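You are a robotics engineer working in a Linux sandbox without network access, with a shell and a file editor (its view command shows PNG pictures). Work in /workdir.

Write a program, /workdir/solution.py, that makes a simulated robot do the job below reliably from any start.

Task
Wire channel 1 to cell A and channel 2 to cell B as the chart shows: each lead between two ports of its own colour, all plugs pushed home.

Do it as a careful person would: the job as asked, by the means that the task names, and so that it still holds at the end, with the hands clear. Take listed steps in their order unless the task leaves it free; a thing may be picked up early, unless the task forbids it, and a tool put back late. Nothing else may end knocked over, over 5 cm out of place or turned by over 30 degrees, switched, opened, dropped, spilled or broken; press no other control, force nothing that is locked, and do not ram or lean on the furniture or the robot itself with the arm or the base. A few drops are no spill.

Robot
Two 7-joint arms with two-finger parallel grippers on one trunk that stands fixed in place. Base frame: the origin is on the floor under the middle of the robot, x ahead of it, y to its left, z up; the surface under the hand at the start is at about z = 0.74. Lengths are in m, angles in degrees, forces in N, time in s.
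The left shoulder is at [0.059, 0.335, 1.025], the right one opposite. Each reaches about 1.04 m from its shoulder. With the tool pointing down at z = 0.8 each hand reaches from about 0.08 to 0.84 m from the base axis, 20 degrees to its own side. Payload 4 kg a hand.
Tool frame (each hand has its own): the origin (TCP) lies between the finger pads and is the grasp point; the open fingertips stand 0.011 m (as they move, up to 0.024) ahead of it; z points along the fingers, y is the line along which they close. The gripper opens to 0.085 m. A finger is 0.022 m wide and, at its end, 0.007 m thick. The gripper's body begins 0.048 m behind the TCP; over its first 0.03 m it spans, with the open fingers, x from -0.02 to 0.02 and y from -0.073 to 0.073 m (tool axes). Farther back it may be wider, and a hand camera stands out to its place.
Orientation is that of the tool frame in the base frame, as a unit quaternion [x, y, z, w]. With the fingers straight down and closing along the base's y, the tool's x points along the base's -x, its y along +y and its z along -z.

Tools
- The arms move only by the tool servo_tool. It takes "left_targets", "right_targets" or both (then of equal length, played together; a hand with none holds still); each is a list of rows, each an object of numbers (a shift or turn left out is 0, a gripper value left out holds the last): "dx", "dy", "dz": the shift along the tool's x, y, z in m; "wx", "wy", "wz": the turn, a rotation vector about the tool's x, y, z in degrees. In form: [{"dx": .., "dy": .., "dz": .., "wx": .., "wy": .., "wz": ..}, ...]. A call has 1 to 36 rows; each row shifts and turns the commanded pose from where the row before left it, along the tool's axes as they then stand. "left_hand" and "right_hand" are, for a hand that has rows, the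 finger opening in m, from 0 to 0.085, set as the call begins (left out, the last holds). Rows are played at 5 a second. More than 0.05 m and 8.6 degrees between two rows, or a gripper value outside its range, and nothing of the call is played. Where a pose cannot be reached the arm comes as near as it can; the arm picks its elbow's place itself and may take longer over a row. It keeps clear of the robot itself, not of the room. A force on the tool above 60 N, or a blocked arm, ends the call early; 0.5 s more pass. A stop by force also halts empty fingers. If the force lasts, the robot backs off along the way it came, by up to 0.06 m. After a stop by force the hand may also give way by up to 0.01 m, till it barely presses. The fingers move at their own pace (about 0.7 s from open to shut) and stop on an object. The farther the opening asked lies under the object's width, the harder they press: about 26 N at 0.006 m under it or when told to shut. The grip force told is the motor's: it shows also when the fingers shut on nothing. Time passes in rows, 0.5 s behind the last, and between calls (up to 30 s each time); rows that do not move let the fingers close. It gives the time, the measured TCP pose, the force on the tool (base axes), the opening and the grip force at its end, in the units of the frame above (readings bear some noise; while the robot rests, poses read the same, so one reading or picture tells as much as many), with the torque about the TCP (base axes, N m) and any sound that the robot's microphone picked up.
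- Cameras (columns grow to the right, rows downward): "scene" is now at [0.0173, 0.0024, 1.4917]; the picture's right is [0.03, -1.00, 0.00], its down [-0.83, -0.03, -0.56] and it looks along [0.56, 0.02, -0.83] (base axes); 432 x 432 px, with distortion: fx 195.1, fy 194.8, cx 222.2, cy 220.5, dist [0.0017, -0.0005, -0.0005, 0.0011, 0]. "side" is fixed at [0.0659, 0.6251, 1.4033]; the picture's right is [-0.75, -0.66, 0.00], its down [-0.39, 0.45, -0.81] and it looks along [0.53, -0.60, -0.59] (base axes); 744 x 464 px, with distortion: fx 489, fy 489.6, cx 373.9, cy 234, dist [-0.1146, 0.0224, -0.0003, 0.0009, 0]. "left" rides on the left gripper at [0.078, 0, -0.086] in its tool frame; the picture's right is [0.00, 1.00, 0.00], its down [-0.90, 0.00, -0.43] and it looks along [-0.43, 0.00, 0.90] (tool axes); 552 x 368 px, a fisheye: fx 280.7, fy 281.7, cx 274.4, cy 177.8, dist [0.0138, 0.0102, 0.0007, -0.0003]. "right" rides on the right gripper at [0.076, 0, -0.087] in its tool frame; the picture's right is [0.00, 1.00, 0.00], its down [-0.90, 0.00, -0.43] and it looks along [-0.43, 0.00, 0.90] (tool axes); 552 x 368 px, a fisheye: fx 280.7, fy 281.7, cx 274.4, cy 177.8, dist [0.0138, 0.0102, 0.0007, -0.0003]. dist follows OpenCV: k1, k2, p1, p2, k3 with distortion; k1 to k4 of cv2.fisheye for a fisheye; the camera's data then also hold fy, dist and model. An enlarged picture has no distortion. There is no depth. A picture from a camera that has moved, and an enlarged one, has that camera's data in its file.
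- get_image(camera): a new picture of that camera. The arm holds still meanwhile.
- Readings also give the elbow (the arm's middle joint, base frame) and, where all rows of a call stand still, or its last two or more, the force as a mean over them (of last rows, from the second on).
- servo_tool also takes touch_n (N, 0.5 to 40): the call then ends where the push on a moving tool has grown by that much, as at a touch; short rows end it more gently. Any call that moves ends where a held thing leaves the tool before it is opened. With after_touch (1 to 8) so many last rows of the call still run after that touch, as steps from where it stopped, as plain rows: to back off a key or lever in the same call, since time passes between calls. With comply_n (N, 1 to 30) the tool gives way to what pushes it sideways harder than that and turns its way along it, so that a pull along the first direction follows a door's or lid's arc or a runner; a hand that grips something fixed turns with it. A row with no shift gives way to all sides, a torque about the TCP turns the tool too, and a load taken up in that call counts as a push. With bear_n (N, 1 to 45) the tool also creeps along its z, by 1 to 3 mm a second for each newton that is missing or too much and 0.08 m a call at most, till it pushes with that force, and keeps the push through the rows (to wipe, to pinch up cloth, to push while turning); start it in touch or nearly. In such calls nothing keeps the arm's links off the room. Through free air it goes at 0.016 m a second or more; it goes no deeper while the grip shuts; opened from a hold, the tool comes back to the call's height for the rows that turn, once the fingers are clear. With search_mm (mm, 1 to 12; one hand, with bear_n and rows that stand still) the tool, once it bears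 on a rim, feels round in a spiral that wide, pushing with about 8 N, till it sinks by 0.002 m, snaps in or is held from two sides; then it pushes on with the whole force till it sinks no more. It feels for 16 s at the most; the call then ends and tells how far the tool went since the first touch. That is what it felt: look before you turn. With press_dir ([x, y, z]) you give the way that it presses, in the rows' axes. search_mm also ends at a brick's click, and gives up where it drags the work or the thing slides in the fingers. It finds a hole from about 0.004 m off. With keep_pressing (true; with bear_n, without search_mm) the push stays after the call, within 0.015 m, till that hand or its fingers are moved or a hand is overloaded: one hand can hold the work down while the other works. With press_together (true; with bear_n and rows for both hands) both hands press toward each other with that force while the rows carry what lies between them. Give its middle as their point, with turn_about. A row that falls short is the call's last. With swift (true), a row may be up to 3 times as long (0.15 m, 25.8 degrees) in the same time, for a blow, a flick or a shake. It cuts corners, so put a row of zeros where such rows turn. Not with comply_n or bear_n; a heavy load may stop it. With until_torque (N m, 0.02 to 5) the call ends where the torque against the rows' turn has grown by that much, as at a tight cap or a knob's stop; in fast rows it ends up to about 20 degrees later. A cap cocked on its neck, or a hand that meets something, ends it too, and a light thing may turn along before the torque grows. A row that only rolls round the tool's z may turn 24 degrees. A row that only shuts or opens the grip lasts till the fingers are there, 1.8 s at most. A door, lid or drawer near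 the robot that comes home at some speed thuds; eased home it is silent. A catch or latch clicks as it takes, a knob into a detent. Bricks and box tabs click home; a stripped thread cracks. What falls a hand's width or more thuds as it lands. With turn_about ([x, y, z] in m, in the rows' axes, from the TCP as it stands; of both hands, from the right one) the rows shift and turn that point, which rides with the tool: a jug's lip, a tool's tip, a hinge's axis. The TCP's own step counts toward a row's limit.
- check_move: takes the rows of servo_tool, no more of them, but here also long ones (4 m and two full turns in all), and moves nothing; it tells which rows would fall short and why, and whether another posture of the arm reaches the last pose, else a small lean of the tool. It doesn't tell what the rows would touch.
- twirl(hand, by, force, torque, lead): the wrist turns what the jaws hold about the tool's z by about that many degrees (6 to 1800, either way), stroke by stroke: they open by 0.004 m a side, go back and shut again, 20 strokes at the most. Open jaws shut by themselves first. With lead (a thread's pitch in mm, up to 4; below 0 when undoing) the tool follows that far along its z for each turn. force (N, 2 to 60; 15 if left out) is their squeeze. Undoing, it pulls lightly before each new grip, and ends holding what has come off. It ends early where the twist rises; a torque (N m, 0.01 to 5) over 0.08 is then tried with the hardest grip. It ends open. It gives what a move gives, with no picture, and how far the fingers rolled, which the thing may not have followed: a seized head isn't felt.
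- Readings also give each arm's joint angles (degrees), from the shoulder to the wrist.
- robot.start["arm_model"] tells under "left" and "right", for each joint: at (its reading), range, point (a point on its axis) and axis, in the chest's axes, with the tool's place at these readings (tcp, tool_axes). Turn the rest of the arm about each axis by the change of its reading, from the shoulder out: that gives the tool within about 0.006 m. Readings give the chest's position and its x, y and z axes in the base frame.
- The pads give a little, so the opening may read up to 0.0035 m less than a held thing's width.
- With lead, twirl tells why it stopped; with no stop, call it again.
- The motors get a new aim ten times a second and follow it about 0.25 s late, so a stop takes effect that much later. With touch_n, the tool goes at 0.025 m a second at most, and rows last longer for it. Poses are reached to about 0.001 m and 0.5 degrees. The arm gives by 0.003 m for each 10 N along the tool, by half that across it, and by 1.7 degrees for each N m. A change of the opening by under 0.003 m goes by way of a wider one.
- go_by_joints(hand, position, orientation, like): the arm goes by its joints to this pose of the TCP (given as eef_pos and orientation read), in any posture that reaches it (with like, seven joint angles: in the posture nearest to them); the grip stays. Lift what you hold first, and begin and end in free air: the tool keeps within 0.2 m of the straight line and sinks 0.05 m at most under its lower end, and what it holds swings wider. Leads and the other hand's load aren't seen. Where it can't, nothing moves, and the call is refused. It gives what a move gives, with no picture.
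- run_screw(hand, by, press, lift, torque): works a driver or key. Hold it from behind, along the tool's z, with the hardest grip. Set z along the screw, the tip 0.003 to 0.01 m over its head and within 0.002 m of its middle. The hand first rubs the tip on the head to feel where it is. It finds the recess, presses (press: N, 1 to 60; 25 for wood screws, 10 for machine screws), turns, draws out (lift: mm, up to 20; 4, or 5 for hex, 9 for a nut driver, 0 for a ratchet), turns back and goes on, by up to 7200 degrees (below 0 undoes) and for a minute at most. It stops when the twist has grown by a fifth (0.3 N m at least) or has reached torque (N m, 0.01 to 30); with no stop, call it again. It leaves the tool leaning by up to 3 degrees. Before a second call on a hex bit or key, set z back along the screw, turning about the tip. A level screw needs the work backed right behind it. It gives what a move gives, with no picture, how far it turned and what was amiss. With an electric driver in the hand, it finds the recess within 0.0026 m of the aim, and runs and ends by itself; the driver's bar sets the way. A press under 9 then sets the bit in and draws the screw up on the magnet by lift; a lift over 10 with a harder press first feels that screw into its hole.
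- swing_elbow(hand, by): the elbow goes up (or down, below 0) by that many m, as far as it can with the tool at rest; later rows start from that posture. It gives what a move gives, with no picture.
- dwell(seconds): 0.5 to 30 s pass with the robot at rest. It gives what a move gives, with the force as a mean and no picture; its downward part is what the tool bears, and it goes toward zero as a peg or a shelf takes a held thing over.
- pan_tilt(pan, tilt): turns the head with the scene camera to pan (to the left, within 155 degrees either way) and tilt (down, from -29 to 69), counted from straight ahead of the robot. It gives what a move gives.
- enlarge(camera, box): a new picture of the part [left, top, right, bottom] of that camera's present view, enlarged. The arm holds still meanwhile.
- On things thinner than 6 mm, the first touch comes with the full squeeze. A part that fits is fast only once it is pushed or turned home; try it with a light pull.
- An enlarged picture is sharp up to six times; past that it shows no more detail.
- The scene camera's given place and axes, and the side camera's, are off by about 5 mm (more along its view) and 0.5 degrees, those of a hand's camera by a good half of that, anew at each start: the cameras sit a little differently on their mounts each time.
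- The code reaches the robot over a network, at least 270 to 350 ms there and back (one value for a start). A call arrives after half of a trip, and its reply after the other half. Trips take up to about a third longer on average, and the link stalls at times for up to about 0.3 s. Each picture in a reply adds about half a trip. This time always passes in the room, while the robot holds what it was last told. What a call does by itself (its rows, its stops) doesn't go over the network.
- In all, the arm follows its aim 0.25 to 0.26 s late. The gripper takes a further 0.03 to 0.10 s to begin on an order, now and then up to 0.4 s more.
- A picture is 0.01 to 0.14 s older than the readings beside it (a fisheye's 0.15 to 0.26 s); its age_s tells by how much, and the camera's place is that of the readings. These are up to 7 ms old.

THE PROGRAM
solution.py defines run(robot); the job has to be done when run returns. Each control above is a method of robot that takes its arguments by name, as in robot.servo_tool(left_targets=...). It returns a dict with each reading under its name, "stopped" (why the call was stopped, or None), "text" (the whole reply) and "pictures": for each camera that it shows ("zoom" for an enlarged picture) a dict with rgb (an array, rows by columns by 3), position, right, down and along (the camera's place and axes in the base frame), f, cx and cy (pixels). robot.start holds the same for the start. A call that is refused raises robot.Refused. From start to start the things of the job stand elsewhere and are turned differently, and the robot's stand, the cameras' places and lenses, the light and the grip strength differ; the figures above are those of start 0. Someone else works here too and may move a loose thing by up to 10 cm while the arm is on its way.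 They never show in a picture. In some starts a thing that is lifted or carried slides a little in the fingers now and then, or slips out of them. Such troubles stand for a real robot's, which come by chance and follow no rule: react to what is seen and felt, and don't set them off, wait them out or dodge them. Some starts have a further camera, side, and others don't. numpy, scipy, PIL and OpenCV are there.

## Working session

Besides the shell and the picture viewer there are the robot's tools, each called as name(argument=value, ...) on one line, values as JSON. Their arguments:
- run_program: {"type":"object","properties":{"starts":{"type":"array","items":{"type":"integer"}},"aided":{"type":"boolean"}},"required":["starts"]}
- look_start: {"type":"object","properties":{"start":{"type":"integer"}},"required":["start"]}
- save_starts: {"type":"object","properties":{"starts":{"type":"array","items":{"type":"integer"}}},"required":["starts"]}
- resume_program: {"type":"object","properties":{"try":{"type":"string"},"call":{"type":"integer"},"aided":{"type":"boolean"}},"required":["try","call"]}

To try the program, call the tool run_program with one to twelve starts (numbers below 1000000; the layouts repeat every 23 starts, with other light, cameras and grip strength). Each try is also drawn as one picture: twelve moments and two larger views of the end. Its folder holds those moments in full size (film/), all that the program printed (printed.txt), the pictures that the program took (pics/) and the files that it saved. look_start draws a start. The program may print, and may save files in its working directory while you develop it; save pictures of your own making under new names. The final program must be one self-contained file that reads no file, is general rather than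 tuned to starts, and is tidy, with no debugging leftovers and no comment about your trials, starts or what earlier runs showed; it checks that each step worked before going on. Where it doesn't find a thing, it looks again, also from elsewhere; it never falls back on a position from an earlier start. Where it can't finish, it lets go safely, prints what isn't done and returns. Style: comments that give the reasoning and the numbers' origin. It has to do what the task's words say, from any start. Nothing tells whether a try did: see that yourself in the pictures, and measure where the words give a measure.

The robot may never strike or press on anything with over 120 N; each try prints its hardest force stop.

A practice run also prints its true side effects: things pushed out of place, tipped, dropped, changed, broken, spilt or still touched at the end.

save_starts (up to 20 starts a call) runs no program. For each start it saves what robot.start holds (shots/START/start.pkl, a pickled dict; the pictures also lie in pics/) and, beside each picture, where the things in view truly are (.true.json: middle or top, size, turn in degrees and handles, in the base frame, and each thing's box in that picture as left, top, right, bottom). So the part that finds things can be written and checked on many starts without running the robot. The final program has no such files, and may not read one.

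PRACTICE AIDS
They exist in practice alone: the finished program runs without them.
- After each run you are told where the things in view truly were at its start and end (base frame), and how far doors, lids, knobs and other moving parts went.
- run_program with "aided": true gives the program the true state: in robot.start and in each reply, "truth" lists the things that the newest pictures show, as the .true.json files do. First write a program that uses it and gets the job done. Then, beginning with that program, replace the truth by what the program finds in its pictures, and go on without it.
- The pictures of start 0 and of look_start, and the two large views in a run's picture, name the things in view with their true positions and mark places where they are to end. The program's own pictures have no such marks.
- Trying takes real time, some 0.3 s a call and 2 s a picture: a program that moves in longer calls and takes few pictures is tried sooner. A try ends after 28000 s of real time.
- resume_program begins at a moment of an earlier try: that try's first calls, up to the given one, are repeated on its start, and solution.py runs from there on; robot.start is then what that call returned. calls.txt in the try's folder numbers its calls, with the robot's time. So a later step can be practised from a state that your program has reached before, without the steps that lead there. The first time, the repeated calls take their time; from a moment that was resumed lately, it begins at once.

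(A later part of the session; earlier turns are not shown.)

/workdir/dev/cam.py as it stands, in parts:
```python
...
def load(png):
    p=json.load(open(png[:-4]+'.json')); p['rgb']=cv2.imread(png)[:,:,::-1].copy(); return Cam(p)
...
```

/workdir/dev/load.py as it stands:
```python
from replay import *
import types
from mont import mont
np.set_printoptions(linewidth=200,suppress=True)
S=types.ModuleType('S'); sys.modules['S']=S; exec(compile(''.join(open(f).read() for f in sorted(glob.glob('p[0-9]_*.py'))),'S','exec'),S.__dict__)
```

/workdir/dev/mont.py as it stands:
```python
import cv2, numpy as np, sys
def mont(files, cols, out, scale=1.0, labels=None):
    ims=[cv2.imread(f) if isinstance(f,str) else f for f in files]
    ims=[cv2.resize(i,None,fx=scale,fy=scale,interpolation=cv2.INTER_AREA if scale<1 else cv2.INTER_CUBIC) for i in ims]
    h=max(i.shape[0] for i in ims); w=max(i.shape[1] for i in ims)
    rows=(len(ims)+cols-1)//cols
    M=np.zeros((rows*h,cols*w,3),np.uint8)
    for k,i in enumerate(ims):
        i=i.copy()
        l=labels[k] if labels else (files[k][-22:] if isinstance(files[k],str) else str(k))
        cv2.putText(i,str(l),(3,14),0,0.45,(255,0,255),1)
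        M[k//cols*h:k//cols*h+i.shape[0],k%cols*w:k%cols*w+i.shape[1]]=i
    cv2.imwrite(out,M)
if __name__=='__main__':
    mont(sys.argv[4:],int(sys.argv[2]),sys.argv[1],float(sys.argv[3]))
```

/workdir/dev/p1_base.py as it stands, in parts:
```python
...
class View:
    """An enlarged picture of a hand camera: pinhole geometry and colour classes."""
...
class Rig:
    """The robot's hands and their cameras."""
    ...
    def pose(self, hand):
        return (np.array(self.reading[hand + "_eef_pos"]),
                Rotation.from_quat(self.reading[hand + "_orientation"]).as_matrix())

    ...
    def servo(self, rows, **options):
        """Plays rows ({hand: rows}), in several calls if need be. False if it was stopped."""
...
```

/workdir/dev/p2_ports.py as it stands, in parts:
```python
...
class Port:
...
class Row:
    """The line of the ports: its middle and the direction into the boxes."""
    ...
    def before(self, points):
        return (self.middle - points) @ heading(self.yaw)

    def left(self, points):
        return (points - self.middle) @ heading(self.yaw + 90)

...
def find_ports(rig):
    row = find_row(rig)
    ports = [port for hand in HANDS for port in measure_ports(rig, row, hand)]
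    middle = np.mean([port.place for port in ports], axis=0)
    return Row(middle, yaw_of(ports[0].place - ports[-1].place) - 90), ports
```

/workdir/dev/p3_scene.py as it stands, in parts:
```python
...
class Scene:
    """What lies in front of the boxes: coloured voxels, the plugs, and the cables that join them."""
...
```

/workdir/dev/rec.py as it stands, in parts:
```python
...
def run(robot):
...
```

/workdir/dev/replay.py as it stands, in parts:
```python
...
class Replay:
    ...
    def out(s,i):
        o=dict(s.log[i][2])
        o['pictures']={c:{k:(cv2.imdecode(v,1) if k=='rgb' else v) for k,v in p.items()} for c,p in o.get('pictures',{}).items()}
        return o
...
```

View /workdir/dev/m.png

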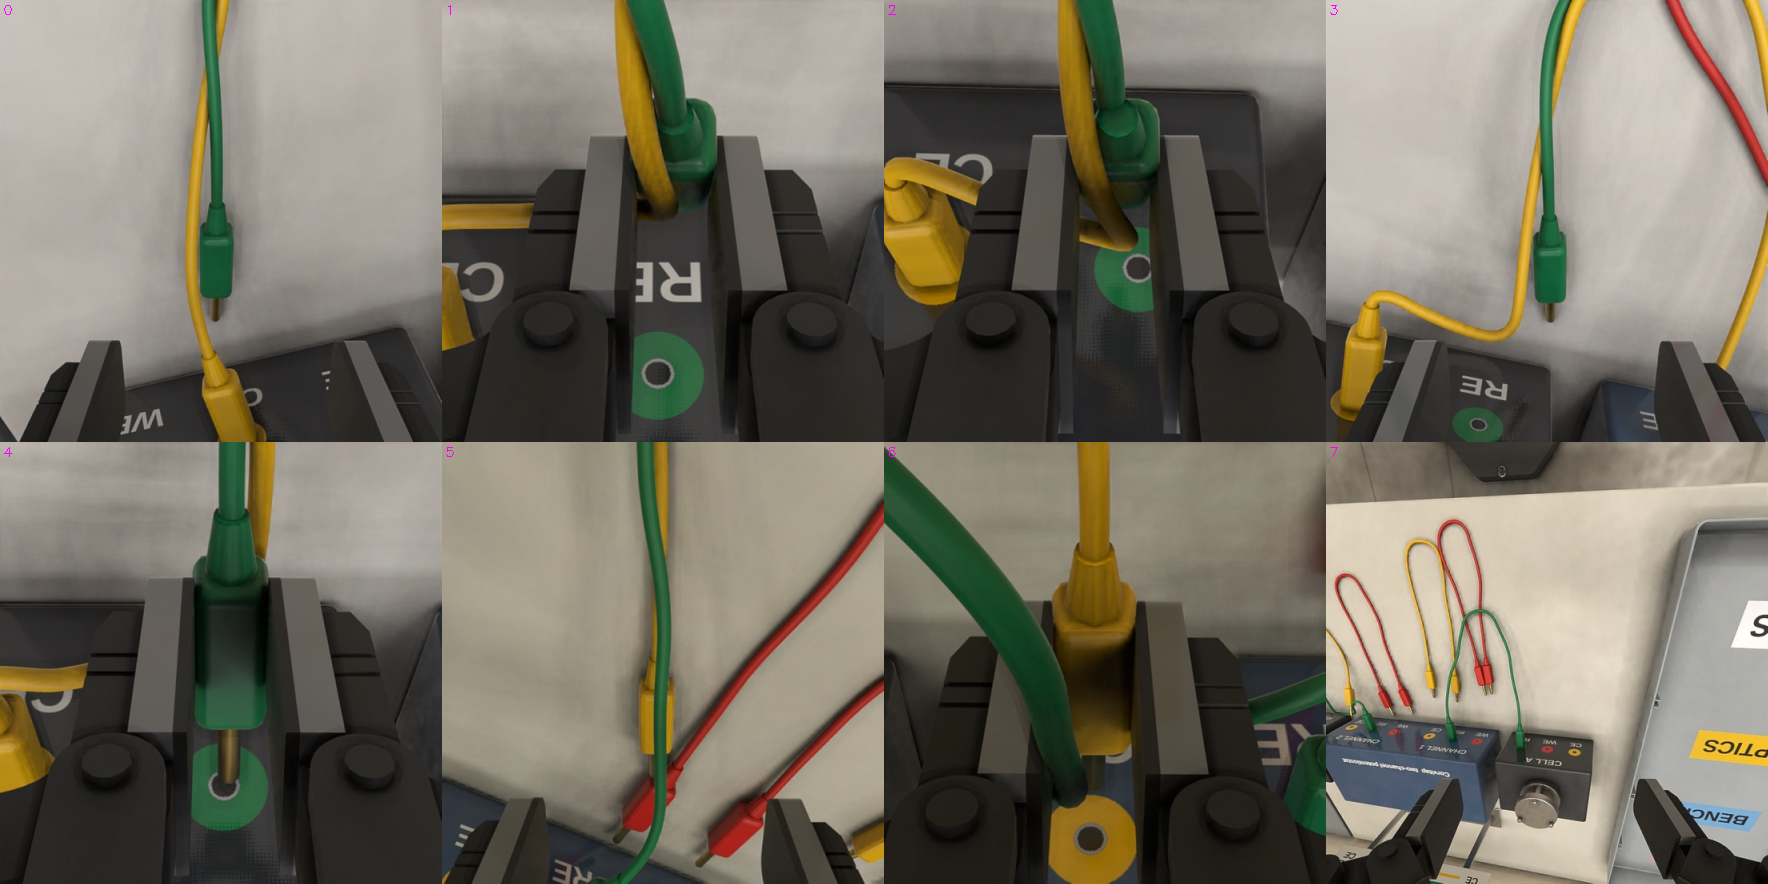

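View /workdir/dev/m2.png

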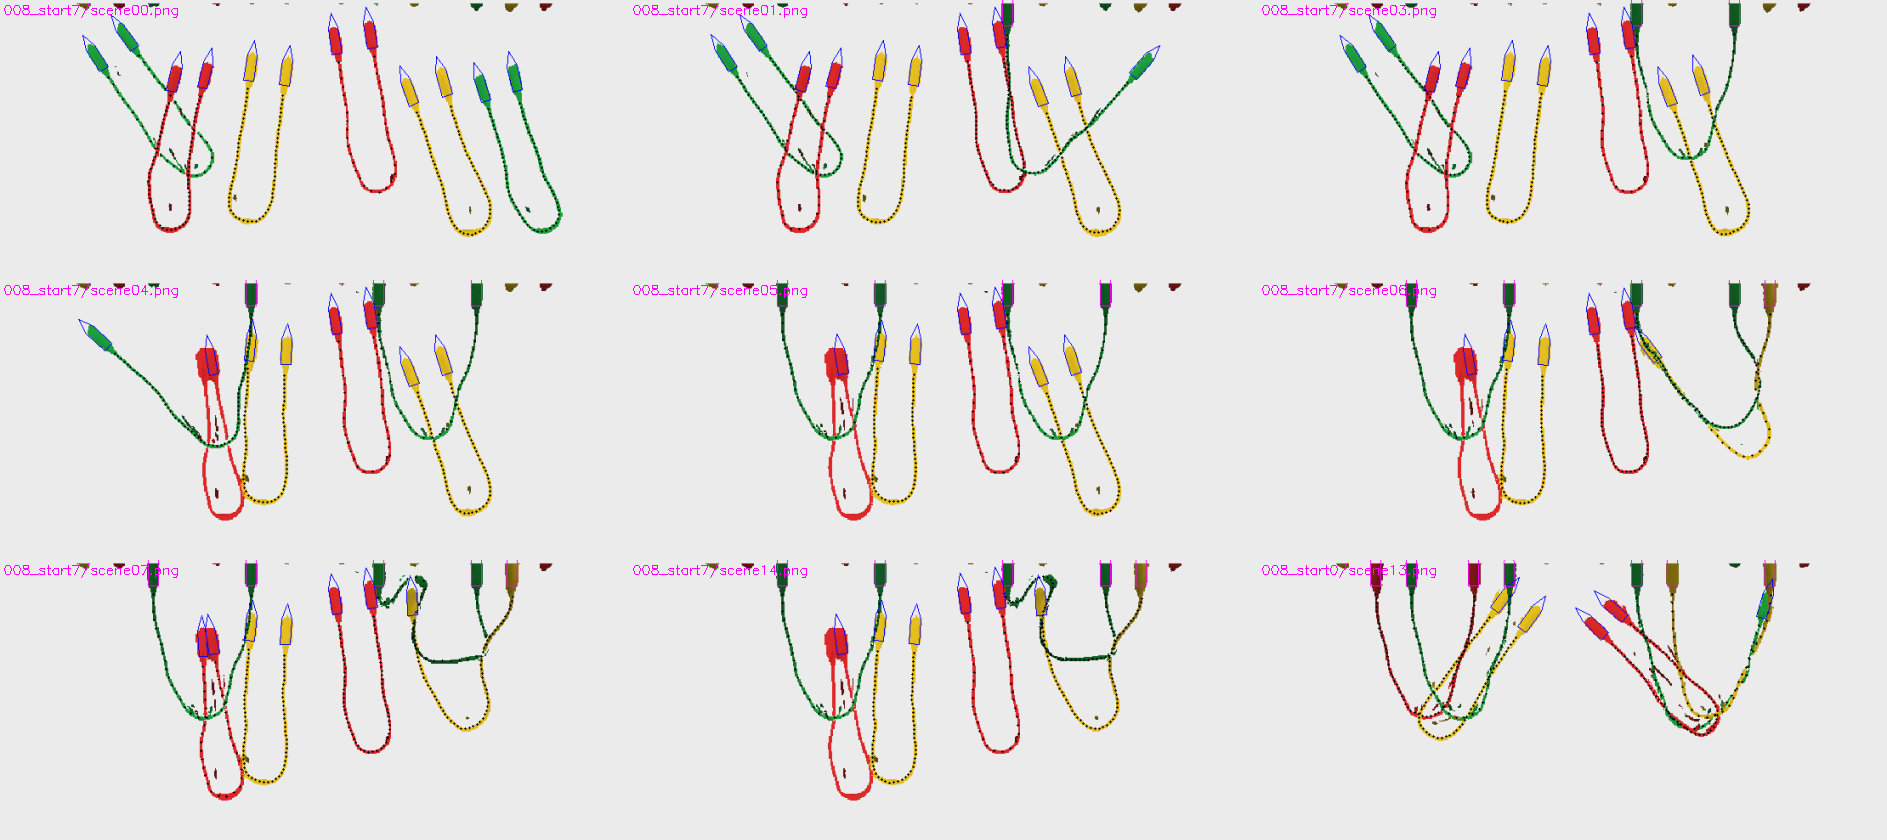

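```bash
cd /workdir/dev
cat >> load.py <<'E'
import os
def context(d):
    """row, ports, rig (mounts, whites) of a recorded run, using the present code"""
    f=d+'/ctx.pkl'; r=Replay(d); rig=S.Rig(r)
    if not os.path.exists(f):
        row,ports=S.find_ports(rig); pickle.dump(((row.middle,row.yaw),[tuple(vars(p).values()) for p in ports],rig.mount,rig.white),open(f,'wb'))
    row,ports,rig.mount,rig.white=pickle.load(open(f,'rb'))
    return r,rig,S.Row(*row),[S.Port(*p) for p in ports]
def view_at(r,rig,i):
    h=r.log[i][1]['camera']; return S.View(r.out(i)['pictures']['zoom'],rig.white[h],rig.mount[h])
def scene_args(d,k,ctx=None):
    r,rig,row,ports=ctx or context(d)
    i,n,names=pickle.load(open(d+'/scenes.pkl','rb'))[k]
    idx=[j for j in range(i) if r.log[j][0]=='enlarge'][-n:]
    return row,[view_at(r,rig,j) for j in idx],[p for p in ports if p.name in names]
E
export OMP_NUM_THREADS=1 OPENBLAS_NUM_THREADS=1; python3 - <<'E'
from load import *
import cProfile,pstats
a=scene_args('../runs/008_start0',11)
cProfile.run('sc=S.Scene(*a)','prof'); pstats.Stats('prof').sort_stats('cumtime').print_stats(22)
for p in sc.plugs:
    if p.port and p.partner.port:
        c=p.cable[:36:3]; print(p.port.name); print(' before',(sc.row.before(c)*1000).round(),'\n side  ',((sc.row.left(c)-sc.row.left(p.place))*1000).round(),'\n z     ',((c[:,2]-.74)*1000).round())
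E
```

```text
Mon Dec 21 17:02:45 2026    prof

         866370 function calls in 11.613 seconds

   Ordered by: cumulative time
   List reduced from 339 to 22 due to restriction <22>

   ncalls  tottime  percall  cumtime  percall filename:lineno(function)
        1    0.000    0.000   11.613   11.613 {built-in method builtins.exec}
        1    0.000    0.000   11.613   11.613 <string>:1(<module>)
        1    0.000    0.000   11.613   11.613 S:549(__init__)
        3    0.006    0.002    5.747    1.916 S:657(pair)
       12    0.688    0.057    5.728    0.477 S:688(follow)
        3    0.011    0.004    4.822    1.607 S:607(find_loose)
       11    0.001    0.000    4.716    0.429 S:640(fit_either_way)
       21    0.002    0.000    4.707    0.224 S:494(fit_plug)
     1080    0.034    0.000    4.342    0.004 S:510(misses)
     3136    0.133    0.000    4.097    0.001 S:481(misses)
     6272    0.153    0.000    3.964    0.001 S:482(inside)
      135    0.021    0.000    3.821    0.028 S:513(slopes)
     1824    3.800    0.002    3.800    0.002 {method 'argsort' of 'numpy.ndarray' objects}
    12727    1.516    0.000    3.573    0.000 S:448(outside)


red port of cell A
 before [ 40.  55.  70.  85.  99. 113. 128. 142. 155. 169. 179. 184.] 
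 side   [  0.  -1.  -2.  -5. -11. -13. -16. -22. -28. -35. -45. -59.] 
 z      [45. 43. 39. 36. 31. 26. 21. 16. 13.  8. 22.  3.]
green port of cell A
 before [ 42.  57.  72.  87. 101. 116. 131. 145. 158. 171. 181. 186.] 
 side   [  0.  -0.  -2.  -6. -10. -13. -15. -20. -27. -35. -45. -59.] 
 z      [48. 43. 41. 36. 31. 29. 24. 19. 13. 10.  6.  9.]
red port of channel 1
 before [ 45.  60.  74.  89. 103. 117. 132. 146. 161. 174. 183. 183.] 
 side   [-0.  1.  3.  5. 11. 16. 20. 24. 28. 34. 46. 61.] 
 z      [44. 40. 38. 35. 28. 27. 21. 15. 10.  6.  2.  2.]
green port of channel 1
 before [ 40.  55.  70.  85. 100. 113. 127. 141. 156. 170. 181. 186.] 
 side   [ 0.  0.  3.  5.  9. 15. 21. 25. 27. 32. 42. 56.] 
 z      [45. 42. 39. 36. 31. 28. 24. 20. 13. 10.  7.  9.]
yellow port of channel 2
 before [ 40.  55.  70.  84.  98. 112. 126. 140. 155. 169. 179. 181.] 
 side   [  0.   0.  -2.  -6. -10. -17. -22. -27. -31. -36. -46. -61.] 
 z      [45. 44. 40. 38. 33. 29. 22. 18. 12.  6.  8.  3.]
yellow port of cell B
 before [ 43.  58.  73.  88. 102. 117. 132. 146. 161. 173. 180. 181.] 
 side   [ 0.  0.  2.  5.  8. 11. 14. 19. 23. 31. 44. 59.] 
 z      [45. 41. 38. 35. 30. 26. 21. 15.  9.  5.  3.  4.]
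```

```bash
cd /workdir/dev; cat p1_base.py > ../solution.py; cat >> ../solution.py <<'E'

def run(robot):
    rig=Rig(robot)
    def show(tag):
        r=rig.reading; print(tag,r['t'],r['right_eef_pos'],r['right_wrist_force'],r['right_gripper_width'],r.get('the right tool went since the first touch'),r.get('heard'),(r['stopped'] or '')[28:80])
    show('start')
    rig.servo({'right':[rig.STILL]},right_hand=0.02); show('open')
    rig.servo({'right':[rig.STILL]},right_hand=0.0); show('shut')
    d=[float(x) for x in rig.pose('right')[1].T@np.array([1.,0,0])]
    rig.servo({'right':[rig.STILL]*2},bear_n=20,search_mm=2,press_dir=d); show('push')
    print([t for t in rig.reading.get('truth',[]) if 'green b' in t['name']])
    rig.servo({'right':[rig.STILL]*2},bear_n=20,search_mm=2,press_dir=d); show('push again')
E
```

```text
(no output)
```

resume_program(try="008_start0", call=43)

```text
start 0: the program ran to its end; ended at 111 s after 4 calls; force stops 0; side effects: plug green two is still touched; picture: runs/009_start0/film.png
truly, at the start (base frame, m): red patch lead middle [0.456, -0.055, 0.745]; red banana plug middle [0.536, 0.013, 0.746], turned -64.0 degrees; red banana plug middle [0.56, -0.005, 0.746], turned -57.0 degrees; green patch lead middle [0.45, 0.352, 0.743]; green banana plug middle [0.562, 0.341, 0.746], turned -107.0 degrees; green banana plug middle [0.55, 0.301, 0.746], turned -107.0 degrees; yellow patch lead middle [0.459, -0.068, 0.743]; yellow banana plug middle [0.581, -0.082, 0.746], turned -100.0 degrees; yellow banana plug middle [0.547, -0.117, 0.746], turned -99.0 degrees; red patch lead middle [0.395, 0.22, 0.743]; red banana plug middle [0.509, 0.228, 0.746], turned -97.0 degrees; red banana plug middle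 [0.501, 0.186, 0.746], turned -95.0 degrees; green patch lead middle [0.385, -0.179, 0.743]; green banana plug middle [0.498, -0.174, 0.746], turned -99.0 degrees; green banana plug middle [0.492, -0.215, 0.746], turned -99.0 degrees; yellow patch lead middle [0.465, 0.161, 0.743]
truly, at the end (base frame, m): red patch lead middle [0.457, -0.054, 0.747]; red banana plug middle [0.538, 0.015, 0.746], turned -64.0 degrees; red banana plug middle [0.56, -0.005, 0.746], turned -56.0 degrees; green patch lead middle [0.45, 0.352, 0.743]; green banana plug middle [0.562, 0.341, 0.746], turned -107.0 degrees; green banana plug middle [0.55, 0.301, 0.746], turned -107.0 degrees; yellow patch lead middle [0.459, -0.068, 0.743]; yellow banana plug middle [0.58, -0.082, 0.746], turned -100.0 degrees; yellow banana plug middle [0.548, -0.118, 0.746], turned -100.0 degrees; red patch lead middle [0.395, 0.22, 0.743]; red banana plug middle [0.509, 0.228, 0.746], turned -97.0 degrees; red banana plug middle [0.501, 0.186, 0.746], turned -95.0 degrees; green patch lead middle [0.473, -0.076, 0.756]; green banana plug middle [0.608, -0.03, 0.786], turned -90.0 degrees; green banana plug middle [0.499, -0.218, 0.746], turned -152.0 degrees; yellow patch lead middle [0.465, 0.161, 0.743]
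start 78.4 [0.5935, -0.0301, 0.8085] [-1.1, -0.3, -1.5] 0.0119 [0.0134, 0.0014, -0.003] None ): it sank and bears again, or is held from two side
open 79.6 [0.5939, -0.03, 0.8087] [-0.9, -0.2, 0.5] 0.0201 None None 
shut 80.9 [0.5937, -0.0299, 0.8085] [0.3, 1.5, 0.4] 0.0119 None None 
push 93.1 [0.5998, -0.0304, 0.8098] [-0.6, 0.5, -1.3] 0.0119 [0.0059, -0.0005, 0.0008] snap ): it sank and bears again, or is held from two side
[]
push again 110.6 [0.6001, -0.0304, 0.8098] [-8.3, -2.6, 0.7] 0.0119 [0.0001, -0.0001, -0.0001] None
```

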